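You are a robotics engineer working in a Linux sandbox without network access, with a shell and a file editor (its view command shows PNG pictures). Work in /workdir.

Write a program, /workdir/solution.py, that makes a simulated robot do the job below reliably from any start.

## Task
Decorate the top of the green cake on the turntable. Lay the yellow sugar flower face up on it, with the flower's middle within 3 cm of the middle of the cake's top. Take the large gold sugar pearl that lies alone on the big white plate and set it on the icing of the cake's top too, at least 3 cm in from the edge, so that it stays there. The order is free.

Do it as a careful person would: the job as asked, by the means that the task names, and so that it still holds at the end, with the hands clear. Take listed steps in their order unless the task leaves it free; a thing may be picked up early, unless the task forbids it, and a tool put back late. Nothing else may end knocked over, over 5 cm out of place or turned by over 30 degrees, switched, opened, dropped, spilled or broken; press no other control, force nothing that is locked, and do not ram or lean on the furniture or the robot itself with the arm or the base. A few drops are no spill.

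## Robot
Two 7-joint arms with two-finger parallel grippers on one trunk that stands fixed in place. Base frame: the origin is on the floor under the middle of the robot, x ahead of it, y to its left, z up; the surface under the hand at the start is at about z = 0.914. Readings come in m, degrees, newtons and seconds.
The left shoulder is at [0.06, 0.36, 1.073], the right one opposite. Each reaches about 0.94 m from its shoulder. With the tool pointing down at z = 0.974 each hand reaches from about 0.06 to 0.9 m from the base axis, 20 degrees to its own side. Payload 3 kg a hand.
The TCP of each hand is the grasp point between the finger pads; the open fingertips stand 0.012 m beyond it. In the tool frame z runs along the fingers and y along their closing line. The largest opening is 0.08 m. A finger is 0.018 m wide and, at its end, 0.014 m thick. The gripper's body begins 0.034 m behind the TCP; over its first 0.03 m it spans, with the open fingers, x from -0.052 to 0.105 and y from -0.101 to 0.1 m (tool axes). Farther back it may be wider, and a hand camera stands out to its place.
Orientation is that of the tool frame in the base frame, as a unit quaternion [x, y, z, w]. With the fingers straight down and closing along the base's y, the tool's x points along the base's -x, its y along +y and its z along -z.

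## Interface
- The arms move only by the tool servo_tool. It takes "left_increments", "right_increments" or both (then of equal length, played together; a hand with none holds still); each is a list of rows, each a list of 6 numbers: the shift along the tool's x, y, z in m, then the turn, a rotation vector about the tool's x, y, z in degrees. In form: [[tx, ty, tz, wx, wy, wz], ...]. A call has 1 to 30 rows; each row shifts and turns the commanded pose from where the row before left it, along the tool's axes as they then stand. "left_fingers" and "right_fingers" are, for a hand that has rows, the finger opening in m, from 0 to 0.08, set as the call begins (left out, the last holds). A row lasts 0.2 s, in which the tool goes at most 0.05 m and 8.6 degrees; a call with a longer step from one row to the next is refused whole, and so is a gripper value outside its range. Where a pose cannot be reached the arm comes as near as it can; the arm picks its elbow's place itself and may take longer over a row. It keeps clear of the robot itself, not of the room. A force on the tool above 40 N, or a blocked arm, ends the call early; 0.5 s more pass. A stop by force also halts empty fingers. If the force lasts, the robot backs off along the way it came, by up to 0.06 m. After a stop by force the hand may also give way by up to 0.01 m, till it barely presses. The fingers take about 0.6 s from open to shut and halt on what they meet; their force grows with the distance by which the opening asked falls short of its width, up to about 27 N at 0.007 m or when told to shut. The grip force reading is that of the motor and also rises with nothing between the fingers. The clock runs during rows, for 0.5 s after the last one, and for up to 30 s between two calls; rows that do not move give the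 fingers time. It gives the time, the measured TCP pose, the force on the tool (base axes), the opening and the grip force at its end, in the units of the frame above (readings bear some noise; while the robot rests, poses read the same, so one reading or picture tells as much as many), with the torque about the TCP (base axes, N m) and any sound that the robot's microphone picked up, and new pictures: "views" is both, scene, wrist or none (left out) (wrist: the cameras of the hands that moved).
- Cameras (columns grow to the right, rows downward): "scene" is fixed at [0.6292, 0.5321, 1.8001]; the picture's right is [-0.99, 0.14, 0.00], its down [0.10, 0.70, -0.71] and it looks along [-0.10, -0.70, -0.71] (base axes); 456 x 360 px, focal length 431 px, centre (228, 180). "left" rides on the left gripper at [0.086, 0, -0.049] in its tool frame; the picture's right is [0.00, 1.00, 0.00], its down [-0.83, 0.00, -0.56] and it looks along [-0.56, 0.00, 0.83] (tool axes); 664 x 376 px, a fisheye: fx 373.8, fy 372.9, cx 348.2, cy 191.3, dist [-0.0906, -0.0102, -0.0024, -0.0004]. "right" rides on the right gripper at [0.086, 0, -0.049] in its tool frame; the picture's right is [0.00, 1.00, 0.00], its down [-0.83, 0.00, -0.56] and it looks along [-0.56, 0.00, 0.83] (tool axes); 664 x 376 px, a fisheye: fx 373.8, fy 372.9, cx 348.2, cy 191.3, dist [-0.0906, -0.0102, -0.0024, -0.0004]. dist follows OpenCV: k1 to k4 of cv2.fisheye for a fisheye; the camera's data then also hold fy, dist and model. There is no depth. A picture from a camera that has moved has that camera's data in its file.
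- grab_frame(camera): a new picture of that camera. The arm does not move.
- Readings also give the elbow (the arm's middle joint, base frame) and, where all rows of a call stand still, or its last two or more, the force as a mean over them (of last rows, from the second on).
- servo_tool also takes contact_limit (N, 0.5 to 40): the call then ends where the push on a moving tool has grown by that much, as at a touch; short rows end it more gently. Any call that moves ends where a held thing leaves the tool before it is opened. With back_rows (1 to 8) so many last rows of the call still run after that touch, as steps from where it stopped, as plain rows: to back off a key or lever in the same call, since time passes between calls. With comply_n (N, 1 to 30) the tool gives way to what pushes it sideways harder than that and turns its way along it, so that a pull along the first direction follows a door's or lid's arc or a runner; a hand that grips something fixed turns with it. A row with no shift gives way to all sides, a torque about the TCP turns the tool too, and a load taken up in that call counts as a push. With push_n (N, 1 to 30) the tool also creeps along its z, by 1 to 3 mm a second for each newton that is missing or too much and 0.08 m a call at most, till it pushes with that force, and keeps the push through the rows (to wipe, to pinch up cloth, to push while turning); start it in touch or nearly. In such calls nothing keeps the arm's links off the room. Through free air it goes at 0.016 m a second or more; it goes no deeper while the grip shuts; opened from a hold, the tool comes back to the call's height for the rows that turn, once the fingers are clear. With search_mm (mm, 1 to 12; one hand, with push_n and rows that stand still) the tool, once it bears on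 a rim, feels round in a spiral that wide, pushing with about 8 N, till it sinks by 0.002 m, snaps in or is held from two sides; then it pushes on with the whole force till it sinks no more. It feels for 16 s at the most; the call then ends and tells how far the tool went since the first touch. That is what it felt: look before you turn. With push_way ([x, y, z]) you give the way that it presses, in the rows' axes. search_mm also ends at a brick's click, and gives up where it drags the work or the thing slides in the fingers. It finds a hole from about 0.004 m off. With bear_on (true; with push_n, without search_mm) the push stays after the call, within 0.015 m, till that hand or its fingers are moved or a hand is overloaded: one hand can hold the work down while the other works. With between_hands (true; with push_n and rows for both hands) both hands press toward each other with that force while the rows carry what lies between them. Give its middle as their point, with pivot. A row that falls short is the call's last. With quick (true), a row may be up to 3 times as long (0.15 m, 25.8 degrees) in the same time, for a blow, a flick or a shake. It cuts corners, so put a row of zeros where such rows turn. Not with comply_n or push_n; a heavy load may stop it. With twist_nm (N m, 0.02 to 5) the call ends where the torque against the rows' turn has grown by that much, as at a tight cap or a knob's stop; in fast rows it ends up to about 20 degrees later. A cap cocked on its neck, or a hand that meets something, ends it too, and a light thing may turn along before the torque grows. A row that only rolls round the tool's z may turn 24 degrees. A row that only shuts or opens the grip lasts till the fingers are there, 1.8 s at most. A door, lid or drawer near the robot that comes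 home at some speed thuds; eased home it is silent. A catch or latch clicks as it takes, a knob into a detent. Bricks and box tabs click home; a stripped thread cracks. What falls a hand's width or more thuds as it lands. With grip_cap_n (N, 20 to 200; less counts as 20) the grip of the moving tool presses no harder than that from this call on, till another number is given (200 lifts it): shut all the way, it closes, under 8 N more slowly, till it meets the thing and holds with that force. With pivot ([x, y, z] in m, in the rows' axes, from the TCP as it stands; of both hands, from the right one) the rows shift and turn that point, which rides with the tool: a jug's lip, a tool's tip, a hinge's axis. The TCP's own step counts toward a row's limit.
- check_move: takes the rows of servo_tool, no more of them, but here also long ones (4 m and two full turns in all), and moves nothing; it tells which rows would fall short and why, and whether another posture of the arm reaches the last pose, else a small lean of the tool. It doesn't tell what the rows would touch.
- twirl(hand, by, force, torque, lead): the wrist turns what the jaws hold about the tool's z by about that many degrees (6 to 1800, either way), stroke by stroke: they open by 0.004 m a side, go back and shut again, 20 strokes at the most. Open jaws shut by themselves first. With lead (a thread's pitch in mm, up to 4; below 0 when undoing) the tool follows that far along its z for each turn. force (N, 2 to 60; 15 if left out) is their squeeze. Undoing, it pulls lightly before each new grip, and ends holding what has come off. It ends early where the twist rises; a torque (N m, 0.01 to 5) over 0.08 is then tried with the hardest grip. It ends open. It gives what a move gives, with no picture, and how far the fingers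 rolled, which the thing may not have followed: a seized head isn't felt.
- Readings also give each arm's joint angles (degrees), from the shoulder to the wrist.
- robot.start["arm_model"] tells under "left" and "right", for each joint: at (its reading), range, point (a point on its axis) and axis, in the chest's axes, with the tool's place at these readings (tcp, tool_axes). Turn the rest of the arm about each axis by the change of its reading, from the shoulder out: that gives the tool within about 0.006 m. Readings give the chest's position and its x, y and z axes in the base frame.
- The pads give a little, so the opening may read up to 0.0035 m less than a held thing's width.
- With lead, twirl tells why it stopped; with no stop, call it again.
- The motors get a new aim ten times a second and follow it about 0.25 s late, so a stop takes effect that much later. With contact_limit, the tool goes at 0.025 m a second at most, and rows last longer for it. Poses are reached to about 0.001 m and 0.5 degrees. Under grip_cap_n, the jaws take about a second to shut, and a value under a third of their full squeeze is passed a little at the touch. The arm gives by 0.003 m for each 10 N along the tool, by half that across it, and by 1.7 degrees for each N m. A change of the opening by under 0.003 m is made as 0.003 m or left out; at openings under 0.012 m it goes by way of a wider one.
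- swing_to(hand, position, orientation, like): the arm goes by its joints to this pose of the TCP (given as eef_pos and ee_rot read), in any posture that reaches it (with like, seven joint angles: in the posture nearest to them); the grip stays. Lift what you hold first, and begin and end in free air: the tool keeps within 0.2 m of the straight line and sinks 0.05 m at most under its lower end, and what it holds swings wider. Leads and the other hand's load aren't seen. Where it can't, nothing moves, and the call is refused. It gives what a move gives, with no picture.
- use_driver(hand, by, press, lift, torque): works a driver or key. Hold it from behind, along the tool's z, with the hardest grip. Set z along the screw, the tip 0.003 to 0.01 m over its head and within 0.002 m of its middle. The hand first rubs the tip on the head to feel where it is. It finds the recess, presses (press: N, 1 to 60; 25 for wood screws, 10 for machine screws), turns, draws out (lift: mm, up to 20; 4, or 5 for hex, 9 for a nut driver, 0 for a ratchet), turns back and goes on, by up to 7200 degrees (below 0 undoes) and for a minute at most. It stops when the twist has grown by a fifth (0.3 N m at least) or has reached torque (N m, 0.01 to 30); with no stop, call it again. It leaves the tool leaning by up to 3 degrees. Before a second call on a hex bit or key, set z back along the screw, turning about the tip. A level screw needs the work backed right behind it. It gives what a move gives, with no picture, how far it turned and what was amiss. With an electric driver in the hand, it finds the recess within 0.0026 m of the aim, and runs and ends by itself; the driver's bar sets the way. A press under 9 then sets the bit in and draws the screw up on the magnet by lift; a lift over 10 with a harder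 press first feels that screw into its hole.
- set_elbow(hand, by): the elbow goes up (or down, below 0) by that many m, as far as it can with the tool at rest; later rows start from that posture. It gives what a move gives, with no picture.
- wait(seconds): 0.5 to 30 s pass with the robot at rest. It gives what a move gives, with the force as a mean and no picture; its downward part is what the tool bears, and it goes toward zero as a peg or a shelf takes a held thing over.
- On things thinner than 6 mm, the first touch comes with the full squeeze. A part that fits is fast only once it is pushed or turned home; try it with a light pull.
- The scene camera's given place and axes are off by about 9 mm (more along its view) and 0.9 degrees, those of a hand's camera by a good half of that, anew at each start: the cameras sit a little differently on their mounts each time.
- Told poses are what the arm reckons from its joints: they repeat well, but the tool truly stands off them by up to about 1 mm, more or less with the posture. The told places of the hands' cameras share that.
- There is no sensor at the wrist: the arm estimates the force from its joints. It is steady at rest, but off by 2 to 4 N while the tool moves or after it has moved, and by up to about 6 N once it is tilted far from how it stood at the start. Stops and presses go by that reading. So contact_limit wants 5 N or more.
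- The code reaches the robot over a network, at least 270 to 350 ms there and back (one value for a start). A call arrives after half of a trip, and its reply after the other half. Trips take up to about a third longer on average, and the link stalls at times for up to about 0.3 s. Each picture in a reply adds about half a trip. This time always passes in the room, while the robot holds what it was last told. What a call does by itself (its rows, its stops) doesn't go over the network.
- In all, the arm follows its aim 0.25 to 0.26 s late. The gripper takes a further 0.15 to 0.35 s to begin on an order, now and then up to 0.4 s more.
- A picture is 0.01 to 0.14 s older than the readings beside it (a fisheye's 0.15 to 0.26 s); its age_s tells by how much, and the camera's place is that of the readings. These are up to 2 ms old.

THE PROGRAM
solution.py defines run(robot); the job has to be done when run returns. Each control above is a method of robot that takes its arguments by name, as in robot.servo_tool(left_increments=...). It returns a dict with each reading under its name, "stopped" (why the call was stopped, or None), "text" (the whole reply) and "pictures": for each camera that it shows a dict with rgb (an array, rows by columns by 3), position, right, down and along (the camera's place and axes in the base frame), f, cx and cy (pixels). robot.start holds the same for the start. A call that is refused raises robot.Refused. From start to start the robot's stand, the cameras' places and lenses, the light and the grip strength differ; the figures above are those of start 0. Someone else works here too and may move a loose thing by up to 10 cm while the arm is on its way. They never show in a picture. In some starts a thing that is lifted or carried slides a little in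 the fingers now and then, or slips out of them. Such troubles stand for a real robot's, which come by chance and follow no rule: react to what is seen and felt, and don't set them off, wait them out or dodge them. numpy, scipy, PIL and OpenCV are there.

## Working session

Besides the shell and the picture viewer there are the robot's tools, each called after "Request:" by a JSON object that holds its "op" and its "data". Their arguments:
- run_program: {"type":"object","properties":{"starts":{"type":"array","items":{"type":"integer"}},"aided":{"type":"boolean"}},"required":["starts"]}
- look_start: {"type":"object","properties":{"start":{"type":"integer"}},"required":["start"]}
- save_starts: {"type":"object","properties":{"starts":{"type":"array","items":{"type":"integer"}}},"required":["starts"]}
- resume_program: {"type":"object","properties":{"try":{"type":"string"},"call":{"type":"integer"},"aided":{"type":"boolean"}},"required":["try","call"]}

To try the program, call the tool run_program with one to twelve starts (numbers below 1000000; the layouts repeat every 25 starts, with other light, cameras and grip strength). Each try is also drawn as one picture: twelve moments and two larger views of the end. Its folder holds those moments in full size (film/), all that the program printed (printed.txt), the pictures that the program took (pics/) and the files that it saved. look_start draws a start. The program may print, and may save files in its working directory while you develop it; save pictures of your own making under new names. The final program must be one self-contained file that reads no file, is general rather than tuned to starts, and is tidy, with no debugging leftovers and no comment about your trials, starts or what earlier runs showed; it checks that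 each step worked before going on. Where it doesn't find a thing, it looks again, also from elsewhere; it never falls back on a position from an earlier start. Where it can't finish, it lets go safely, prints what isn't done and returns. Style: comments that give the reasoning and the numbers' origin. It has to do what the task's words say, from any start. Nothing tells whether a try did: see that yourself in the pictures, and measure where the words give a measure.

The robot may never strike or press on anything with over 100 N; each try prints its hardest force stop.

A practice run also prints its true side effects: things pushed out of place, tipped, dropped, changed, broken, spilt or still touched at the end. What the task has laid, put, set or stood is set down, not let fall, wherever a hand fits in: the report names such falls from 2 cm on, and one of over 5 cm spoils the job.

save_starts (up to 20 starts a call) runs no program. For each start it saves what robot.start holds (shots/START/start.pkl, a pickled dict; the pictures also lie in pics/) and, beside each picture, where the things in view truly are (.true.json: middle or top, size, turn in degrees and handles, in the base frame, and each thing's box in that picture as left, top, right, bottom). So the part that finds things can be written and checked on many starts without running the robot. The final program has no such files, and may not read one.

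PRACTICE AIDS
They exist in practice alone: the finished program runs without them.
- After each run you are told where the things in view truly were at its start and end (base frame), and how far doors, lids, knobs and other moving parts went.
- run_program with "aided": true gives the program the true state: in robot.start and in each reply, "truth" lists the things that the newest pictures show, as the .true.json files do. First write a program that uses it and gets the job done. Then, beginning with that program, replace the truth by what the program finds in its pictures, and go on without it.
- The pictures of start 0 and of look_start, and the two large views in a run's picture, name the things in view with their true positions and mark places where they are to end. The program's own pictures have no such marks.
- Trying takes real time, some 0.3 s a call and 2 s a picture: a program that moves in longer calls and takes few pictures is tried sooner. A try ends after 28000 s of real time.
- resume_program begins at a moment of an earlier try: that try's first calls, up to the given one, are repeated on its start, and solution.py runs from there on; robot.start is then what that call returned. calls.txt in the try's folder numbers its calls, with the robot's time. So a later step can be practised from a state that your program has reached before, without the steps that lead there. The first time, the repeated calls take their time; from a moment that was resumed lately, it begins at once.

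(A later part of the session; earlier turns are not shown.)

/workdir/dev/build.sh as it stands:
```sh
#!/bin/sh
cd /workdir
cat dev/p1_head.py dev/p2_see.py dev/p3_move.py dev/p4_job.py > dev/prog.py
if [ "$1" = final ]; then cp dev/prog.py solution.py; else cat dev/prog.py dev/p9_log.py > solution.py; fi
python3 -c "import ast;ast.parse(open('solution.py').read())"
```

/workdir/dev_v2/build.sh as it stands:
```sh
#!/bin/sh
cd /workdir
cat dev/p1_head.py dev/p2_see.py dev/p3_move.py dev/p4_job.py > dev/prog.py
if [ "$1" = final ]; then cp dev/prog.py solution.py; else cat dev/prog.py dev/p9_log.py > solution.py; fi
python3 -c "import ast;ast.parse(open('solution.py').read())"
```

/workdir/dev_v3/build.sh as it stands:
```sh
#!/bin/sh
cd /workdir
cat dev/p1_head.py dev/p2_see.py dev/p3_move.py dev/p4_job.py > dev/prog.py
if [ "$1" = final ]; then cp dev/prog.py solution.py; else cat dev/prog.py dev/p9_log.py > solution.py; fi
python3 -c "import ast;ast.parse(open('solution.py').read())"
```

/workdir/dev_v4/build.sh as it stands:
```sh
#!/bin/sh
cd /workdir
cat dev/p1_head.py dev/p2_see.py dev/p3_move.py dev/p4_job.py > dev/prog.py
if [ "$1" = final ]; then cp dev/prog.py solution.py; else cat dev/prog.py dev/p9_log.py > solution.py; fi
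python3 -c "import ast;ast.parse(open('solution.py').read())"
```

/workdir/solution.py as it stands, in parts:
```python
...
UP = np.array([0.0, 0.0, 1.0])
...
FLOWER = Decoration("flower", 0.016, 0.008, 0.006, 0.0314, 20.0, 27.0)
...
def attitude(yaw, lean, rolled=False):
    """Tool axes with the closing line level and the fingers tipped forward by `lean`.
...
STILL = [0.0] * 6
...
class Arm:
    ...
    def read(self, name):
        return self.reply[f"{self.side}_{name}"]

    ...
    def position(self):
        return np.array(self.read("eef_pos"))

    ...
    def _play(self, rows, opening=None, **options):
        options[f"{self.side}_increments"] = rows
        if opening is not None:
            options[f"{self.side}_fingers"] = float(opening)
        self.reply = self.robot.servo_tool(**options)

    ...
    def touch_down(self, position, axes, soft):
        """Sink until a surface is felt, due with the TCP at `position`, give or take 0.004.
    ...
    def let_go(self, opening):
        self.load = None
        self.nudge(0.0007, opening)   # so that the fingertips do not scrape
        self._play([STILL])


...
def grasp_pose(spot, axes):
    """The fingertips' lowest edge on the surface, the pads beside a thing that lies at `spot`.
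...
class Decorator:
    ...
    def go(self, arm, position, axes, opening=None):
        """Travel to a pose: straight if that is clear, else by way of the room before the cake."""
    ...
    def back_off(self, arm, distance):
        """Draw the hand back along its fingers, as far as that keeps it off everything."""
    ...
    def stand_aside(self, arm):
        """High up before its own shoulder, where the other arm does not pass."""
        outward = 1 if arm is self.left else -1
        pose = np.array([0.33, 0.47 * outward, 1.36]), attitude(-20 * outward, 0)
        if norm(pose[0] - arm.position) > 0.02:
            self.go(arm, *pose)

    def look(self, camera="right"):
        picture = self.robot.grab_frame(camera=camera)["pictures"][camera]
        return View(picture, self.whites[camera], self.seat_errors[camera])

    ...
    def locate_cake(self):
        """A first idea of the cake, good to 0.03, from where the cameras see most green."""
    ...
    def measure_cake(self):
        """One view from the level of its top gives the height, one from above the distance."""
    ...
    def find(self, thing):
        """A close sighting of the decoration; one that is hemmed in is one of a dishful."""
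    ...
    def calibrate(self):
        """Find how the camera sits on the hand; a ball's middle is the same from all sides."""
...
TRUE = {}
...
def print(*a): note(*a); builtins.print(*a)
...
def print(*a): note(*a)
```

```bash
cd /workdir && cat > /tmp/exp.py <<'E'

def _dec(self):
    self.locate_cake(); self.stand_aside(self.left); self.calibrate(); self.measure_cake()
    arm=self.right
    for off,lean in ((18,20),(9,20),(0,20),(18,3),(0,3)):
        far=self.find(FLOWER); spot=far.place-0.006*UP
        yaw=(far.petal_yaw-90-20+18)%36-18+20+off
        pos,axes=grasp_pose(spot,attitude(yaw,lean))
        self.go(arm,pos-0.04*axes[:,2],axes,0.052); self.look()
        y0=TRUE['yellow sugar flower']['yaw']
        arm.touch_down(pos,axes,False); out=[]
        for o in (0.0324,0.0314,0.0304,0.0294):
            arm._play([STILL],o+0.004); arm._play([STILL],o); g=[]
            for _ in range(4): arm._play([STILL]); g.append(arm.read('grasp_force'))
            out.append((round(arm.read('width')*1000,1),round(float(np.mean(g)),2)))
            if np.mean(g)>0.6: break
        self.look()
        print(round((yaw+90-y0)%36),lean,round(arm.position[2]-pos[2],4),out,TRUE['yellow sugar flower']['yaw']-y0)
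        arm.let_go(0.05); self.back_off(arm,0.06)
    return []
Decorator.decorate=_dec
E
sh dev/build.sh; cat /tmp/exp.py >> solution.py
```

```text
(no output)
```

Request:
{"op": "run_program", "data": {"starts": [11,15], "aided": true}}

```text
start 11: the program ran to its end; ended at 267 s after 214 calls; force stops 0; side effects: none; picture: runs/022_start11/film.png
truly, at the start (base frame, m): yellow sugar flower middle [0.49, -0.15, 0.918], turned -90.0 degrees; cake top top [0.785, -0.197, 1.197], turned -90.0 degrees; large gold pearl middle [0.46, 0.06, 0.927], turned -90.0 degrees; green cake middle [0.785, -0.197, 1.122], turned -90.0 degrees; side plate middle [0.46, 0.06, 0.924], turned -90.0 degrees
truly, at the end (base frame, m): yellow sugar flower middle [0.495, -0.155, 0.918], turned -92.0 degrees; cake top top [0.785, -0.197, 1.197], turned -90.0 degrees; large gold pearl middle [0.46, 0.06, 0.927], turned -90.0 degrees; pink icing comb middle [0.58, -0.3, 0.915], turned -90.0 degrees; small paint bowl middle [0.628, -0.021, 0.937], turned -90.0 degrees; side plate middle [0.46, 0.06, 0.924], turned -90.0 degrees; turntable platter middle [0.781, -0.205, 1.037], turned to 0.0 degrees (shut 0.0, open 360.0); cake turntable middle [0.781, -0.205, 0.968], turned -90.0 degrees; cake board middle [0.782, -0.199, 1.045], turned -90.0 degrees; green cake middle [0.785, -0.197, 1.122], turned -90.0 degrees; wide black brush bristles middle [0.57, 0.199, 0.92], turned to 0.4 degrees (shut 0.0, open 55.0); wooden paint brush middle [0.791, 0.114, 0.918], turned -156.0 degrees; white pearl dish middle [0.615, -0.54, 0.924], turned -90.0 degrees; wide black brush middle [0.564, 0.288, 0.919], turned -86.0 degrees
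truly, parts that move: wide black brush bristles turns from 0 (shut) to 55 (open) degrees: 0.4 at the start, 0.4 to 0.4 on the way, 0.4 at the end; wooden paint brush bristles turns from 0 (shut) to 55 (open) degrees: 0.3 at the start, 0.3 to 0.3 on the way, 0.3 at the end; turntable platter turns from 0 (shut) to 360 (open) degrees: 0 at the start, 0 to 0 on the way, 0 at the end; top tool cabinet drawer slides from 0 (shut) to 475 (open) mm: 0 at the start, 0 to 0 on the way, 0 at the end; fine red brush bristles turns from 0 (shut) to 55 (open) degrees: 0.3 at the start, 0.3 to 0.3 on the way, 0.3 at the end; third wall cupboard cupboard door turns from 0 (shut) to 94 (open) degrees: 0 at the start, 0 to 0 on the way, 0 at the end
18 20 0.0004 [(32.0, 0.1), (31.0, 0.08), (30.4, 1.7)] 0.0
8 20 0.0004 [(32.2, 0.03), (31.4, 0.25), (30.8, 1.7)] -2.0
36 20 0.0004 [(32.8, 0.08), (30.0, 5.05)] 1.0
17 3 0.0003 [(32.0, 0.08), (31.0, 0.05), (30.2, 0.75)] -1.0
0 3 0.0002 [(32.2, 0.1), (31.4, 1.12)] 0.0
Done: the flower and the pearl lie on the cake.

start 15: the program ran to its end; ended at 278 s after 216 calls; force stops 0; side effects: none; picture: runs/022_start15/film.png
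truly, at the start (base frame, m): yellow sugar flower middle [0.49, -0.1, 0.918], turned -90.0 degrees; cake top top [0.785, -0.147, 1.197], turned -90.0 degrees; large gold pearl middle [0.46, 0.11, 0.927], turned -90.0 degrees
truly, at the end (base frame, m): yellow sugar flower middle [0.492, -0.103, 0.918], turned -90.0 degrees; cake top top [0.785, -0.147, 1.197], turned -90.0 degrees; large gold pearl middle [0.46, 0.11, 0.927], turned -90.0 degrees; pink icing comb middle [0.58, -0.25, 0.915], turned -90.0 degrees; small paint bowl middle [0.628, 0.029, 0.937], turned -90.0 degrees; side plate middle [0.46, 0.11, 0.924], turned -90.0 degrees; cake turntable middle [0.781, -0.155, 0.968], turned -90.0 degrees; turntable platter middle [0.781, -0.155, 1.037], turned to 0.0 degrees (shut 0.0, open 360.0); cake board middle [0.782, -0.149, 1.045], turned -90.0 degrees; green cake middle [0.785, -0.147, 1.122], turned -90.0 degrees; wooden paint brush bristles middle [0.712, 0.13, 0.918], turned to 0.3 degrees (shut 0.0, open 55.0); wide black brush bristles middle [0.57, 0.249, 0.92], turned to 0.4 degrees (shut 0.0, open 55.0); wooden paint brush middle [0.791, 0.164, 0.918], turned -156.0 degrees; white pearl dish middle [0.615, -0.49, 0.924], turned -90.0 degrees; wide black brush middle [0.564, 0.338, 0.919], turned -86.0 degrees
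truly, parts that move: wide black brush bristles turns from 0 (shut) to 55 (open) degrees: 0.4 at the start, 0.4 to 0.4 on the way, 0.4 at the end; wooden paint brush bristles turns from 0 (shut) to 55 (open) degrees: 0.3 at the start, 0.3 to 0.3 on the way, 0.3 at the end; turntable platter turns from 0 (shut) to 360 (open) degrees: 0 at the start, 0 to 0 on the way, 0 at the end; fine red brush bristles turns from 0 (shut) to 55 (open) degrees: 0.3 at the start, 0.3 to 0.3 on the way, 0.3 at the end; top tool cabinet drawer slides from 0 (shut) to 475 (open) mm: 0 at the start, 0 to 0 on the way, 0 at the end; third wall cupboard cupboard door turns from 0 (shut) to 94 (open) degrees: 0 at the start, 0 to 0 on the way, 0 at the end
18 20 0.0013 [(31.9, 0.12), (31.2, 0.05), (30.0, 0.73)] 0.0
9 20 0.0 [(32.7, 0.28), (31.5, 0.62)] 0.0
36 20 0.0001 [(32.7, 0.05), (31.9, 0.9)] 0.0
18 3 0.0003 [(32.7, 0.05), (31.9, 0.07), (30.8, 0.08), (28.9, 5.87)] -1.0
0 3 0.0002 [(32.7, 0.03), (31.9, 0.7)] 1.0
Done: the flower and the pearl lie on the cake.
```

```bash
cd /workdir && grep -n "^seat\|^cake" runs/021_start9/log.txt; grep -n -A16 "^DROP 3" runs/021_start9/log.txt | cut -c1-130;  grep -n -B22 "hands did not meet" runs/021_start9/log.txt | grep "touch\|pinch\|far\|g=" | sed -n '1,14p' | cut -c1-150; grep -A14 "^flower far" runs/021_start9/log.txt | grep -c . ; grep "^touch\|^flower far" runs/021_start9/log.txt | cut -c1-140
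```

```text
17:seat [ 1.088   6.8358 12.9862] [-0.1723 -0.0873 -0.2255] [0.509  0.1096 0.9256] 0.000249294480000759
22:cake Cake(top=array([ 0.8347, -0.1467,  1.1953]), radius=np.float64(0.10145613775660539), home=array([ 0.8347, -0.1467,  1.1953]))
160:DROP 3 [ 0.7125 -0.1463  1.2326]
161-   .156 r t=197.9 [0.7123, -0.1469, 1.2327] F=[2.2, 1.3, -0.7] w=0.0284 g=4.4   [ 19   8   1  93 -11  54  24]
162-   .157 r t=200.4 [0.8202, -0.1472, 1.2303] F=[2.3, 0.8, 0.0] w=0.0356 g=0.0 0.0354 ['heard: thud, thud'] [17 31  0 60 -9 63 2
163-   .158 r t=201.6 [0.8201, -0.1469, 1.2292] F=[1.4, 1.3, 0.0] w=0.0316 g=0.1 0.0314  
164-Setback: the grip on the flower has gone.
165-   pic 30 right
166-   TRUTH yellow sugar flower ([0.589, -0.151, 0.918], -51.0, 180)
167-   .160 r t=206.0 [0.8201, -0.1469, 1.2292] F=[1.4, 1.3, 0.0] w=0.0316 g=0.1   
168-   .161 r t=207.4 [0.82, -0.1469, 1.2303] F=[1.8, 0.9, -0.8] w=0.0396 g=0.1 0.04  
169-   .162 r t=208.5 [0.8199, -0.1469, 1.2304] F=[1.8, 0.9, -0.8] w=0.0396 g=0.0   
170-   .163 r t=210.5 [0.7973, -0.1467, 1.2751] F=[2.9, 1.1, -0.1] w=0.0396 g=0.0   [18 28  0 58 -9 68 20]
171-   .165 r t=212.6 [0.709, -0.1476, 1.3327] F=[4.5, 1.3, 0.0] w=0.0396 g=0.1   
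172-   pic 31 right
173-   .168 r t=216.1 [0.4562, 0.0036, 1.2133] F=[2.9, 0.4, 0.5] w=0.0396 g=0.0   [ 30  -4  12 103   0  82  42]
174-   pic 32 right
175-   .171 r t=219.3 [0.561, -0.1569, 1.0357] F=[2.8, 2.2, 1.0] w=0.0396 g=0.1   [ 20   1   2 123   0  56   0]
176-   pic 33 right
194-   .190 r t=240.7 [0.5879, -0.15, 0.9285] F=[2.3, 0.9, 1.9] w=0.0316 g=0.2 0.0314  
195-   .191 r t=241.9 [0.5879, -0.1501, 0.9285] F=[2.4, 0.9, 2.0] w=0.0316 g=0.2   
196-   .192 r t=242.9 [0.5879, -0.1501, 0.9285] F=[2.4, 1.0, 1.9] w=0.0316 g=0.2   
197-   .193 r t=244.0 [0.5879, -0.1501, 0.9285] F=[2.4, 0.9, 2.0] w=0.0316 g=0.0   
198-   .194 r t=245.0 [0.5879, -0.1501, 0.9285] F=[2.5, 0.8, 2.0] w=0.0316 g=0.5   
199-pinch flower 0.0314 [0.2, 0.2, 0.0, 0.5]
200-   .195 r t=246.6 [0.5879, -0.1499, 0.9284] F=[2.7, 1.1, 2.2] w=0.0346 g=0.1 0.0344  
201-   .196 r t=248.1 [0.5877, -0.1498, 0.9284] F=[3.1, 1.0, 2.9] w=0.0308 g=0.7 0.030399999999999996  
202-   .197 r t=249.2 [0.5877, -0.1498, 0.9284] F=[3.0, 0.9, 3.0] w=0.0308 g=0.5   
203-   .198 r t=250.2 [0.5877, -0.1498, 0.9284] F=[3.1, 0.9, 2.9] w=0.0308 g=0.8   
204-   .199 r t=251.3 [0.5877, -0.1498, 0.9284] F=[3.0, 0.9, 3.0] w=0.0308 g=1.0   
205-   .200 r t=252.4 [0.5877, -0.1498, 0.9284] F=[3.0, 1.0, 2.9] w=0.0308 g=0.9   
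206-pinch flower 0.030399999999999996 [0.5, 0.8, 1.0, 0.9]
207-   .201 r t=254.7 [0.5672, -0.1517, 0.9837] F=[2.6, 2.7, -1.5] w=0.0306 g=0.1   [ 22   1   0 138 -18  24  35]
175
flower far [ 0.503 -0.06   0.92 ] 0.0153 near [ 0.5019 -0.0609  0.92  ] 0.0153 tri [ 0.5038 -0.0596  0.9186] 0.0001 [ 32. 160.   0.]
touch 1.3 [-0.2, 0.6, 0.6, 1.5, 1.4, 1.4, 2.5, 3.8]
flower far [ 0.4888 -0.0696  0.92  ] 0.0154 near [ 0.4882 -0.0699  0.92  ] 0.0154 tri [ 0.4891 -0.0694  0.9194] 0.0 [ 32. 160.   0.]
touch 0.6 [0.6, 0.6, 1.7, 1.6, 1.2, 1.2, 1.5, 4.1]
flower far [ 0.5344 -0.1046  0.92  ] 0.0153 near [ 0.5332 -0.1047  0.92  ] 0.0153 tri [ 0.5351 -0.1042  0.9188] 0.0001 [ 19. 160.   0.]
touch 1.2 [1.2, 1.2, 0.7, 1.6, 0.8, 0.8, 3.2]
flower far [ 0.5845 -0.1526  0.92  ] 0.0143 near [ 0.5794 -0.1512  0.92  ] 0.0138 tri [ 0.588  -0.1512  0.9144] 0.0003 [  2. 160.   0.]
touch 1.7 [0.9, 0.8, 0.2, -0.4, -0.3, 1.7, 1.5, 2.9]
flower far [ 0.5853 -0.1509  0.92  ] 0.0144 near [ 0.5806 -0.1493  0.92  ] 0.0139 tri [ 0.5886 -0.1495  0.9148] 0.0003 [ -0. 160.   0.]
touch 1.4 [1.0, 1.0, 1.4, 1.2, 0.2, -0.6, 1.4, 2.2, 3.8]
flower far [ 0.5865 -0.1511  0.92  ] 0.0144 near [ 0.5811 -0.1505  0.92  ] 0.0139 tri [ 0.59   -0.1498  0.9143] 0.0001 [  5. 160.  -0.]
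touch 2.5 [0.2, 0.3, 0.9, 1.3, 1.6, 3.0]
flower far [ 0.5885 -0.1512  0.92  ] 0.0144 near [ 0.5859 -0.1549  0.92  ] 0.0141 tri [ 0.5914 -0.1501  0.9154] 0.0001 [ 42. 160.   0.]
touch 2.5 [-0.1, -1.6, -0.5, 1.6]
flower far [ 0.5887 -0.1489  0.92  ] 0.0144 near [ 0.5854 -0.1444  0.92  ] 0.0141 tri [ 0.5915 -0.1478  0.9155] 0.0001 [-30. 160.   0.]
touch 0.7 [0.6, 0.8, 1.1, 1.2, 2.0, 2.1, 2.1, 3.7]
flower far [ 0.5885 -0.1502  0.92  ] 0.0144 near [ 0.5849 -0.145   0.92  ] 0.0142 tri [ 0.5916 -0.149   0.915 ] 0.0001 [-32. 160.   0.]
touch 1.4 [0.8, 1.7, 1.2, 1.3, 1.1, 3.1]
touch 1.8 [2.2, 2.1, 1.9, 1.9, 2.0, 1.9, 4.0]
flower far [ 0.5994 -0.032   0.92  ] 0.0143 near [ 0.5948 -0.0325  0.92  ] 0.0141 tri [ 0.602  -0.0307  0.9154] 0.0001 [ 14. 160.   0.]
touch 0.7 [2.4, 2.4, 2.0, 1.5, 0.6, 0.7, 1.4, 2.5, 4.9]
flower far [ 0.5994 -0.0323  0.92  ] 0.0144 near [ 0.5946 -0.0326  0.92  ] 0.0141 tri [ 0.6023 -0.0308  0.915 ] 0.0 [ 14. 160.   0.]
touch 1.2 [1.8, 1.8, 1.8, 1.6, 1.3, 1.3, 3.4, 4.4]
```

```bash
cd /workdir && ls && cat dev/build.sh && cat dev/p1_head.py && cat dev/p2_see.py
```

```text
common.py
dev
dev_v2
dev_v3
dev_v4
pics
runs
shots
solution.py
start0
#!/bin/sh
cd /workdir
cat dev/p1_head.py dev/p2_see.py dev/p3_move.py dev/p4_job.py > dev/prog.py
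if [ "$1" = final ]; then cp dev/prog.py solution.py; else cat dev/prog.py dev/p9_log.py > solution.py; fi
python3 -c "import ast;ast.parse(open('solution.py').read())"
"""Lay the yellow sugar flower and the large gold pearl on top of the green cake.

The right hand does the work, guided by its own camera. The left one stands aside, unless the
flower lies face down and has to be turned over.
1. The camera's seat on the hand is calibrated from several views of the pearl.
2. The cake's middle, radius and height are fitted to its outline.
3. Each decoration is found, pinched, carried in under the wall cupboard with the hand leaning
   back, lowered until the icing is felt, let go, and then measured where it lies.
After any setback the hands are freed, and the step begins again with a new look.
Lengths are in m and angles in degrees, in the base frame unless a comment says otherwise.
"""
from dataclasses import dataclass

import cv2
import numpy as np
from scipy import ndimage
from scipy.optimize import least_squares
from scipy.spatial.transform import Rotation

# From the robot's description.
COUNTER_Z = 0.914
SHOULDERS = {"left": (0.06, 0.36), "right": (0.06, -0.36)}
CAMERA_SEAT = np.array([0.086, 0.0, -0.049])                     # tool frame
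CAMERA_AXES = Rotation.from_euler("y", -34.1, degrees=True).as_matrix() @ np.array(
    [[0.0, -1.0, 0.0], [1.0, 0.0, 0.0], [0.0, 0.0, 1.0]])         # columns: right, down, along
FINGER_HALF_WIDTH, FINGERTIP = 0.009, 0.012                      # along the tool's x and z
UP = np.array([0.0, 0.0, 1.0])

# The cake's surroundings, measured in pictures against the middle of its top.
PLATTER_TOP = -0.154       # the turntable's platter
PLATTER_OVERHANG = 0.058   # beyond the cake's side; the cake is not quite centred on it
CUPBOARD_FRONT = -0.016    # along x: the wall cupboard's doors reach past the cake's middle
CUPBOARD_BOTTOM = 0.187
HANDLES_FRONT = -0.06      # its handles stand out farther, ...
HANDLES_BOTTOM = 0.205
HANDLES_SIDE = -0.13       # ... from this far to the right of the cake's middle on

# Radius and height of what else stands near enough to meet the hand, measured likewise.
TURNTABLE_FOOT = (0.095, 0.03)
PAINT_BOWL = (0.05, 0.046)
PAINT = (0.033, 0.021)     # the orange paint's surface in that bowl


@dataclass(frozen=True)
class Decoration:
    name: str
    radius: float
    height: float
    seen_height: float    # of its visible outline, over what it lies on
    grip: float           # the finger opening to ask for
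    pick_lean: float
    place_lean: float


# Sizes as measured. The jaws press with 20 N once the opening asked is 1 mm under a thing's width.
# The pearl bears that and sugar petals do not, so the flower, 0.0317 across, is held from within
# that millimetre: with about 1 N, still 20 times its weight. At the place leans the wrist clears
# the cupboard by about 0.025. The pick leans come as near to them as keeps the hand's camera over
# a plate's rim (0.02 high), so that the flower arrives almost level.
FLOWER = Decoration("flower", 0.016, 0.008, 0.006, 0.0314, 20.0, 27.0)
PEARL = Decoration("pearl", 0.007, 0.014, 0.007, 0.011, 14.0, 19.0)
ROLLED_LEAN = 33.0         # with the camera on top; the hand's body then still clears the pearl
FACE_DOWN_HEIGHT = 0.002   # the flower is cupped: upside down, its outline lies this low


class Setback(Exception):
    """A step did not work out; looking again and starting over may mend it."""


class NoRoom(Setback):
    """The hand does not fit in, or reach, where it should go."""


def norm(vector):
    return np.linalg.norm(vector, axis=-1)


def unit(vector):
    return vector / np.linalg.norm(vector, axis=-1, keepdims=True)


def heading(yaw):
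    return np.array([np.cos(np.radians(yaw)), np.sin(np.radians(yaw)), 0.0])


def bearing(point, side="right"):
    """The yaw at which an arm points at a place."""
    x, y = point[:2] - SHOULDERS[side]
    return np.degrees(np.arctan2(y, x))


def attitude(yaw, lean, rolled=False):
    """Tool axes with the closing line level and the fingers tipped forward by `lean`.

    The camera hangs behind and under the hand; `rolled` by half a turn, it rides in front on top.
    """
    angles = [yaw, 180.0 - lean, 180.0 * rolled]
    return Rotation.from_euler("ZYZ", angles, degrees=True).as_matrix()


def viewpoint(target, distance, yaw, lean, right=0.0, down=0.0):
    """Tool pose that shows `target` at these angles off the picture's centre."""
    axes = attitude(yaw, lean)
    sight = unit(np.array([np.tan(np.radians(right)), np.tan(np.radians(down)), 1.0]))
    return target - axes @ (distance * CAMERA_AXES @ sight + CAMERA_SEAT), axes


def meeting_point(origins, rays):
    """The point nearest to all rays, and its greatest distance from any of them."""
    across = [np.eye(3) - np.outer(ray, ray) for ray in rays]
    point = np.linalg.solve(sum(across), sum(a @ o for a, o in zip(across, origins)))
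    return point, max(norm(a @ (point - o)) for a, o in zip(across, origins))


# ---------------------------------------------------------------- seeing

def white_of(picture):
    """A camera's colour cast: most of what it sees at the start is white counter and wall."""
    pixels = picture["rgb"].reshape(-1, 3).astype(np.float32)
    pixels = pixels[(pixels.min(axis=1) > 50) & (pixels.max(axis=1) < 248)]
    return np.median(pixels / pixels.mean(axis=1, keepdims=True), axis=0)


class View:
    """One picture, white-balanced, with its camera's geometry.

    `seat_error` is the camera's offset on its mount: a shift and a rotation vector, in its axes.
    """

    def __init__(self, picture, white, seat_error=(0.0,) * 6):
        self.centre = np.array([picture["cx"], picture["cy"]])
        self.focal = np.array([picture["f"], picture.get("fy", picture["f"])])
        self.fisheye = picture["dist"] if picture.get("model") == "fisheye" else None
        self.told_origin = np.array(picture["position"], float)
        self.told_axes = np.column_stack([picture[k] for k in ("right", "down", "along")])
        self.origin = self.told_origin + self.told_axes @ seat_error[:3]
        self.axes = self.told_axes @ Rotation.from_rotvec(seat_error[3:]).as_matrix()
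        rgb = cv2.GaussianBlur(picture["rgb"].astype(np.float32) / white, (0, 0), 0.7)
        red, green, blue = cv2.split(rgb)
        # Colour ratios do not change with shade; the 12 keeps the grain of dark pixels out.
        # Flower and pearl: warmth about 0.5, greenness -0.15. Icing: 0.3 and +0.18. White: 0, 0.
        self.light = (red + green) / 2
        self.warmth = (self.light - blue) / (self.light + 12)
        self.greenness = (green - red) / (green + 12)

    def _bent(self, angle):
        return angle * np.polyval([*self.fisheye[::-1], 1.0], angle ** 2)

    def pixels(self, points):
        local = (points - self.origin) @ self.axes
        off_axis = np.maximum(norm(local[..., :2]), 1e-9)
        angle = np.minimum(np.arctan2(off_axis, local[..., 2]), 1.4)
        radius = np.tan(angle) if self.fisheye is None else self._bent(angle)
        return self.centre + self.focal * local[..., :2] * (radius / off_axis)[..., None]

    def rays(self, pixels):
        flat = (pixels - self.centre) / self.focal
        radius = np.maximum(norm(flat), 1e-9)
        angles = np.linspace(0.0, 1.4, 500)
        angle = np.interp(radius, np.tan(angles) if self.fisheye is None else self._bent(angles),
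                          angles)
        sideways = flat * (np.sin(angle) / radius)[..., None]
        return np.concatenate([sideways, np.cos(angle)[..., None]], axis=-1) @ self.axes.T

    def on_level(self, rays, z):
        return self.origin + rays * ((z - self.origin[2]) / rays[..., 2])[..., None]

    def sample(self, image, points):
        """The image's values at a grid of points in space; NaN outside the picture."""
        return cv2.remap(image, self.pixels(points).astype(np.float32), None, cv2.INTER_LINEAR,
                         borderValue=np.nan)

    def inside(self, pixels, margin):
        size = np.array(self.light.shape[::-1])
        return np.all((pixels >= margin) & (pixels < size - margin), axis=-1)

    def gold(self):
        """Yellow or gold, as against icing (greener) and orange paint or pink (redder)."""
        return (self.warmth > 0.17) & (self.greenness > -0.45) & (self.greenness < 0.06)

    def patches(self, mask):
        """The rows, columns and rays of each patch of six pixels or more in a mask."""
        labels, _ = ndimage.label(mask)
        for index, box in enumerate(ndimage.find_objects(labels), 1):
            rows, columns = np.nonzero(ndimage.binary_fill_holes(labels[box] == index))
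            if len(rows) >= 6:
                rows, columns = rows + box[0].start, columns + box[1].start
                yield rows, columns, self.rays(np.column_stack([columns, rows]))

    def cake_outline(self):
        """Pixels along the edge of the largest green patch, or None if there is no large one."""
        green = ((self.greenness > 0.07) & (self.warmth > 0.1)).astype(np.uint8)
        green = cv2.morphologyEx(green, cv2.MORPH_OPEN, np.ones((5, 5), np.uint8))
        contours, _ = cv2.findContours(green, cv2.RETR_EXTERNAL, cv2.CHAIN_APPROX_NONE)
        largest = max(contours, key=cv2.contourArea, default=None)
        if largest is None or cv2.contourArea(largest) < 1500:   # 0.2 wide at 2 m; no sponge is
            return None
        return largest[:, 0].astype(float)


@dataclass
class Cake:
    top: np.ndarray      # the middle of its top
    radius: float
    home: np.ndarray     # the same when first measured; turntable and cupboard are placed by it

    def support(self, view, ray):
        """Height of what a ray lands on: the cake's top, the platter or the counter."""
        for top, radius in ((self.top, self.radius),
                            (self.home + PLATTER_TOP * UP, self.radius + PLATTER_OVERHANG)):
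            if view.origin[2] > top[2] and norm(view.on_level(ray, top[2]) - top) < radius:
                return top[2]
        return COUNTER_Z

    def off_middle(self, point):
        return norm(point[..., :2] - self.top[:2])

    def carries(self, point):
        return self.off_middle(point) < self.radius and point[2] > self.top[2] - 0.02


def cake_tangents(view):
    """Outward normals of planes through a hand's camera that graze the cake's sides or top rim."""
    outline = view.cake_outline()
    if outline is None:
        return np.empty((0, 3))
    rays = view.rays(outline)
    # The fingers hide what lies over 17 degrees down the picture; 3 are spare for the mount.
    local = rays @ view.axes
    down = np.degrees(np.arctan2(local[:, 1], local[:, 2]))
    framed = view.inside(outline, 4)

    # Seen from the camera's level, upright planes are the left and right bounds of the outline.
    ahead = unit(rays.mean(axis=0) * [1, 1, 0])
    side = np.cross(ahead, UP)
    angles = np.radians(np.linspace(0, 180, 61))
    outward = np.outer(np.cos(angles), side) + np.outer(np.sin(angles), UP)
    extent = (rays / (rays @ ahead)[:, None]) @ outward.T
    touch = extent.argmax(axis=0)
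    usable = framed[touch] & (down[touch] < 14)
    usable[[0, -1]] = framed[touch[[0, -1]]]   # any bit of an upright side will do for these
    return unit(outward - extent.max(axis=0)[:, None] * ahead)[usable]


def fit_cake(views, known=None):
    """The upright cylinder that all tangent planes touch; of a `known` one only the place.

    Returns None if the pictures do not show enough of the cake, or nothing of that shape.
    """
    normals = [cake_tangents(view) for view in views]
    offsets = np.concatenate([n @ view.origin for n, view in zip(normals, views)])
    normals = np.vstack(normals)
    system = np.column_stack([normals, norm(normals[:, :2])])      # times (x, y, z, radius)
    if known:
        offsets = offsets - system[:, 2:] @ [known.top[2], known.radius]
        system = system[:, :2]
    if len(system) < system.shape[1] or np.linalg.svd(system, compute_uv=False)[-1] < 0.25:
        return None
    fit = least_squares(lambda p: system @ p - offsets,
                        np.linalg.lstsq(system, offsets, rcond=None)[0],
                        loss="soft_l1", f_scale=0.001)
    if np.median(np.abs(fit.fun)) > 0.002:
        return None
    if known:
        return Cake(np.r_[fit.x, known.top[2]], known.radius, known.home)
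    return Cake(fit.x[:3], fit.x[3], fit.x[:3])


def half_axes(rays, distance):
    """A patch's short and long radius: for a disc, twice the standard deviation of its points."""
    return 2 * distance * np.sqrt(np.maximum(np.linalg.eigvalsh(np.cov(rays.T))[1:], 1e-12))


def find_bowl(view):
    """Where the paint bowl stands, told by its paint (warmth 0.54, greenness -0.5), or None."""
    for _, _, rays in view.patches((view.warmth > 0.35) & (view.greenness < -0.38)):
        ray = unit(rays.mean(axis=0))
        if ray[2] < -0.5:
            place = view.on_level(ray, COUNTER_Z + PAINT[1])
            short, long = half_axes(rays, norm(place - view.origin)) / PAINT[0]
            if 0.85 < long < 1.2 and short > 0.45:
                return place
    return None


def spot(view, thing, cake):
    """Places where the picture may show the decoration, the likeliest first."""
    found = []
    for rows, columns, rays in view.patches(view.gold()):
        ray = unit(rays.mean(axis=0))
        if ray[2] > -0.25:
            continue
        place = view.on_level(ray, cake.support(view, ray) + thing.seen_height)
        # Farther off, the arm does not reach, or jars and dishes stand in the way.
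        if norm(place[:2] - SHOULDERS["right"]) > 0.9 or abs(place[1] - cake.top[1]) > 0.45:
            continue
        short, long = half_axes(rays, norm(place - view.origin)) / thing.radius
        # The flower looks flatter from the side; blur swells or wears down a far pearl.
        if thing is FLOWER:
            fits = 0.75 < long < 1.3 and short > 0.55 * -ray[2] \
                and np.median(view.warmth[rows, columns]) > 0.36
        else:
            fits = 0.55 < long < 1.4 and short > 0.6 * long
        if fits and np.median(view.greenness[rows, columns]) > -0.25:   # a paint stain has -0.3
            crowding = neighbours(view, place, thing.radius).mean()
            found.append((abs(np.log(long)) + 3 * crowding, place))
    return [place for _, place in sorted(found, key=lambda entry: entry[0])]


def shows_gold(view, place, thing):
    """Whether much of the decoration is seen at a place close to the camera."""
    rays = view.rays(np.argwhere(view.gold())[:, ::-1])
    there = norm(np.cross(rays, place - view.origin)) < thing.radius + 0.004
    area = there.sum() * (norm(place - view.origin) / view.focal[0]) ** 2
    return area > 0.3 * 2 * thing.radius * thing.height   # of its side view


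def polar_grid(centre, first, second, radii, count=90):
    angles = np.linspace(0, 2 * np.pi, count, endpoint=False)
    spokes = np.outer(np.cos(angles), first) + np.outer(np.sin(angles), second)
    return angles, centre + spokes[:, None, :] * radii[None, :, None]


def neighbours(view, place, radius):
    """For every 10 degrees of yaw round a thing, whether something else lies within 0.03."""
    _, ring = polar_grid(place, heading(0), heading(90), np.linspace(0.007, 0.03, 8) + radius, 36)
    light, warmth = np.log(view.sample(view.light, ring) + 12), view.sample(view.warmth, ring)
    unseen = np.isnan(light).any(axis=1)
    if unseen.sum() > 24:
        return np.ones(36, bool)
    # Shadows fade by under 12 % in one such step of 3 mm; the edges of things are sharper.
    return (np.abs(warmth - np.nanmedian(warmth)) > 0.1).any(axis=1) \
        | (np.abs(np.diff(light, axis=1)) > 0.12).any(axis=1)


def edge_radii(view, grid, radii):
    """Along each spoke of a polar grid, where the middle's colour gives way to the ground's."""
    colour = np.dstack([view.sample(view.warmth, grid), view.sample(view.greenness, grid)])
    if np.isnan(colour[:, :len(radii) * 3 // 4]).any():
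        return None
    ground = colour[:, -4:].mean(axis=1, keepdims=True)   # for each spoke: it may be patchy
    ground = np.where(np.isnan(ground), np.nanmedian(ground, axis=0), ground)
    contrast = np.median(colour[:, :len(radii) // 3], axis=(0, 1)) - ground
    share = np.nan_to_num(((colour - ground) * contrast).sum(axis=2)
                          / np.maximum(norm(contrast), 0.16) ** 2)
    patches, _ = ndimage.label(share > 0.5)
    joined = np.isin(patches, patches[:, :len(radii) // 4]) & (patches > 0)
    last = np.minimum(len(radii) - 1 - joined[:, ::-1].argmax(axis=1), len(radii) - 2)
    inner, outer = (share[np.arange(len(last)), last + step] for step in (0, 1))
    return radii[last] + radii[1] * np.clip((inner - 0.5) / np.maximum(inner - outer, 1e-6), 0, 1)


@dataclass
class Sighting:
    view: View
    place: np.ndarray        # on the line of sight, at the assumed height
    radius: float            # as it looks at that distance
    petal_yaw: float = 0.0   # the direction of one of the flower's five petals

    @property
    def ray(self):
        return unit(self.place - self.view.origin)


def measure(view, thing, place):
    """Fit the outline of a decoration near `place`; None if it has not the right shape."""
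    radii = np.linspace(0.0, 1.8 * thing.radius, 48)
    for _ in range(3):
        if thing is FLOWER:          # its outline lies level, a ball's faces the camera
            first, second = heading(0), heading(90)
        else:
            first = unit(np.cross(place - view.origin, view.axes[:, 1]))
            second = unit(np.cross(place - view.origin, first))
        angles, grid = polar_grid(place, first, second, radii)
        edge = edge_radii(view, grid, radii)
        if edge is None:
            return None
        waves = np.column_stack([np.ones_like(angles)] + [
            wave(order * angles) for order in ((1, 5) if thing is FLOWER else (1,))
            for wave in (np.cos, np.sin)])
        fit = least_squares(lambda p: (waves @ p - edge) / thing.radius,
                            np.linalg.lstsq(waves, edge, rcond=None)[0],
                            loss="cauchy", f_scale=0.06, x_scale=0.001)
        middle = place + fit.x[1] * first + fit.x[2] * second
        place = view.on_level(unit(middle - view.origin), place[2])
    if np.median(np.abs(fit.fun)) > 0.1 or not 0.7 < fit.x[0] / thing.radius < 1.25:
        return None
    petal_yaw = np.degrees(np.arctan2(fit.x[4], fit.x[3])) / 5 if thing is FLOWER else 0.0
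    return Sighting(view, place, fit.x[0], petal_yaw)


def face_up(sighting):
    return True


def fit_seat(sightings):
    """The camera's offset on its mount that makes all sightings of one ball meet in a point.

    Returns the offset, the point and the greatest distance of a line of sight from it.
    """
    local = [s.ray @ s.view.axes for s in sightings]

    def misses(values):
        turn = Rotation.from_rotvec(values[3:6])
        return np.array([
            np.cross((values[6:] - s.view.told_origin) @ s.view.told_axes - values[:3],
                     turn.apply(ray)) for s, ray in zip(sightings, local)])

    # A line of sight is good to about 0.3 mm; the mount to 5 mm and 0.5 degrees, as described.
    usual = np.array([0.005] * 3 + [np.radians(0.5)] * 3)
    fit = least_squares(lambda v: np.r_[misses(v).ravel() / 0.0003, v[:6] / usual],
                        np.r_[np.zeros(6), sightings[0].place], x_scale=0.005)
    return fit.x[:6], fit.x[6:], norm(misses(fit.x)).max()
```

```bash
cd /workdir && cat dev/p3_move.py
```

```text
# ---------------------------------------------------------------- moving

def hand_points():
    """Points on the hand and wrist (tool frame), from the description and a side view."""
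    def box(xs, ys, zs):
        spans = [np.linspace(a, b, int((b - a) / 0.015) + 2) for a, b in (xs, ys, zs)]
        return np.stack(np.meshgrid(*spans), axis=-1).reshape(-1, 3)

    wrist = [0.046 * heading(a) - z * UP for a in range(0, 360, 20)
             for z in np.linspace(0.1, 0.29, 12)]
    return np.vstack([
        box((-0.009, 0.009), (-0.04, 0.04), (-0.034, -0.005)),    # fingers; the tips may touch
        box((-0.028, 0.028), (-0.102, 0.102), (-0.1, -0.036)),    # body
        box((-0.052, -0.03), (-0.04, 0.04), (-0.078, -0.04)),     # box on its front
        box((-0.04, 0.04), (-0.092, -0.04), (-0.155, -0.1)),      # bulge of the last link
        [[x, y, z] for y in (-0.012, 0.012)                       # corners of the camera
         for x, z in ((0.095, -0.044), (0.106, -0.064), (0.072, -0.058), (0.086, -0.079))],
        wrist])


HAND = hand_points()
STILL = [0.0] * 6


def outside(*excesses):
    """Distance from a block, given by how far a point exceeds each of its bounds."""
    excesses = np.stack(excesses, axis=-1)
    return norm(np.maximum(excesses, 0)) + np.minimum(excesses.max(axis=-1), 0)


def clearance(cake, posts, position, axes):
    """The hand's least distance from counter, wall cupboard, turntable, cake and other things.

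    `posts` stand for those: upright cylinders, each given by the middle of its top and its radius.
    """
    points = HAND @ axes.T + position
    x, y, z = (points - cake.home).T
    gaps = [points[:, 2] - COUNTER_Z,
            outside(CUPBOARD_FRONT - x, CUPBOARD_BOTTOM - z),
            outside(HANDLES_FRONT - x, HANDLES_BOTTOM - z, y - HANDLES_SIDE),
            outside(np.hypot(x, y) - cake.radius - PLATTER_OVERHANG,
                    z - PLATTER_TOP, PLATTER_TOP - 0.025 - z),
            outside(np.hypot(x, y) - TURNTABLE_FOOT[0],
                    points[:, 2] - COUNTER_Z - TURNTABLE_FOOT[1])]
    for top, radius in [(cake.top, cake.radius), *posts]:
        gaps.append(outside(norm((points - top)[:, :2]) - radius, points[:, 2] - top[2]))
    return np.min(gaps)


def turn_between(start, end):
    """The rotation vector from one attitude to another, in the axes of the first.

    The wrist cannot roll through a yaw of -100, so a wide turn may have to go the long way round.
    """
    turn = Rotation.from_matrix(start.T @ end).as_rotvec()
    first, last = ((np.degrees(np.arctan2(-axes[0, 1], axes[1, 1])) + 100) % 360
                   for axes in (start, end))
    if np.degrees(norm(turn)) > 135 and (start @ turn)[2] * (last - first) < 0:
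        turn *= 1 - 2 * np.pi / norm(turn)
    return turn


def between(start, end, share):
    """The pose a share of the straight way from one pose to another."""
    turn = Rotation.from_rotvec(share * turn_between(start[1], end[1]))
    return start[0] + share * (end[0] - start[0]), start[1] @ turn.as_matrix()


@dataclass
class Load:
    """A decoration in the fingers."""
    thing: Decoration
    middle: np.ndarray    # tool frame
    up: np.ndarray        # tool frame: the side that lay on top
    squeeze: float        # N
    refuge: tuple         # a free spot on which to put it back, and the tool's axes for that

    def resting_position(self, spot, axes):
        """The TCP's place when the decoration's lowest point meets a surface at `spot`."""
        low = self.thing.height / 2
        if self.thing is FLOWER:
            low += self.thing.radius * norm(np.cross(axes @ self.up, UP))
        return spot + low * UP - axes @ self.middle


class Arm:
    """Straight moves of one hand, and its latest readings."""

    def __init__(self, robot, side):
        self.robot, self.side = robot, side
        self.reply = robot.start
        self.load = None

    def read(self, name):
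        return self.reply[f"{self.side}_{name}"]

    @property
    def position(self):
        return np.array(self.read("eef_pos"))

    @property
    def axes(self):
        return Rotation.from_quat(self.read("ee_rot")).as_matrix()

    def _rows(self, position, axes, shares):
        """Rows that go these shares of the way from the present pose to the given one."""
        turn = turn_between(self.axes, axes)
        shift = self.axes.T @ (position - self.position)
        done = np.cumsum(shares) - shares
        return [np.r_[Rotation.from_rotvec(-turn * before).apply(shift * share),
                      np.degrees(turn) * share].tolist() for before, share in zip(done, shares)]

    def _play(self, rows, opening=None, **options):
        options[f"{self.side}_increments"] = rows
        if opening is not None:
            options[f"{self.side}_fingers"] = float(opening)
        self.reply = self.robot.servo_tool(**options)

    def reaches(self, position, axes):
        rows = self._rows(position, axes, np.full(8, 1 / 8))
        reply = self.robot.check_move(**{f"{self.side}_increments": rows})
        return "fall short" not in reply["text"]

    def move(self, position, axes=None, speed=0.22, opening=None):
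        """Go straight to a pose, at most `speed` m and 40 degrees a second, easing in and out."""
        axes = self.axes if axes is None else axes
        angle = np.degrees(norm(turn_between(self.axes, axes)))
        seconds = max(norm(position - self.position) / speed, angle / 40)
        count = max(int(np.ceil(seconds / 0.2)), 1)
        shares = np.ones(count) if count < 3 else np.r_[0.5, np.ones(count - 1), 0.5]
        rows = self._rows(position, axes, shares / shares.sum())
        for first in range(0, len(rows), 30):
            self._play(rows[first:first + 30], opening)
            if self.reply["stopped"]:
                raise Setback(f"a move was cut short ({self.reply['stopped']})")
            # Empty fingers read up to 0.4 N, so only a clear squeeze can be seen to go.
            if self.load and self.load.squeeze > 2.5 and self.read("grasp_force") < 0.8:
                raise Setback(f"the grip on the {self.load.thing.name} has gone")
        if norm(position - self.position) > 0.01:
            raise Setback("the arm fell short of a pose")

    def approach(self, position, axes):
        """Go the last few cm at 0.02 a second, or until something is met. Returns what is left."""
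        count = int(norm(position - self.position) / 0.004) + 1
        self._play(self._rows(position, axes, np.full(count, 1 / count)), contact_limit=5)
        return norm(position - self.position)

    def nudge(self, rise, opening=None):
        """A tiny step up or down, then rest. Returns the upward force, steady only at rest."""
        self._play([[*(self.axes.T @ UP * rise).tolist(), 0.0, 0.0, 0.0], STILL], opening)
        return self.read("ft_force")[2]

    def touch_down(self, position, axes, soft):
        """Sink until a surface is felt, due with the TCP at `position`, give or take 0.004.

        On a hard surface steps of 0.7 mm add up to 2 N each, by the arm's give, and the readings
        scatter by 0.5 N. So the touch ends at about 3 N, and is then eased. The `soft` cake gives
        by 3 mm for a newton, too much to be felt surely; there the measured height ends it, too.
        """
        if self.approach(position + 0.0055 * UP, axes) > 0.006:
            raise Setback("the hand met something on its way down")
        if self.reply["stopped"]:
            self.nudge(0.004)
        forces = []
        while len(forces) < 3 or (push := forces[-1] - np.median(forces[-7:-1])) < 1.8:
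            if soft and self.position[2] < position[2] + 0.0005:
                note("touch", round(1000 * (self.position[2] - position[2]), 1), [0.0] + forces)
                return
            if self.position[2] < position[2] - 0.008 or len(forces) > 30:
                raise Setback("no surface was felt where it was due")
            forces.append(self.nudge(-0.0007))
        note("touch", round(1000 * (self.position[2] - position[2]), 1), forces)
        self.nudge(0.0002 + 0.0003 * push)

    def pinch(self, thing):
        """Close just far enough to hold the thing. Returns the squeeze; 0 if nothing is met.

        Empty fingers read about 0.1 N, and readings scatter by 0.3 N, hence the mean of four.
        The jaws make no change under 3 mm, so each narrower opening is come to from a wider one.
        """
        for step in range(4):
            opening = thing.grip - 0.001 * step
            if step:
                self._play([STILL], opening + 0.004)
            self._play([STILL], opening)
            squeezes = []
            for _ in range(4):
                self._play([STILL])
                squeezes.append(self.read("grasp_force"))
            note("pinch", thing.name, opening, squeezes)
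            if np.mean(squeezes) > 0.35:
                return np.mean(squeezes)
        return 0.0

    def let_go(self, opening):
        self.load = None
        self.nudge(0.0007, opening)   # so that the fingertips do not scrape
        self._play([STILL])
```

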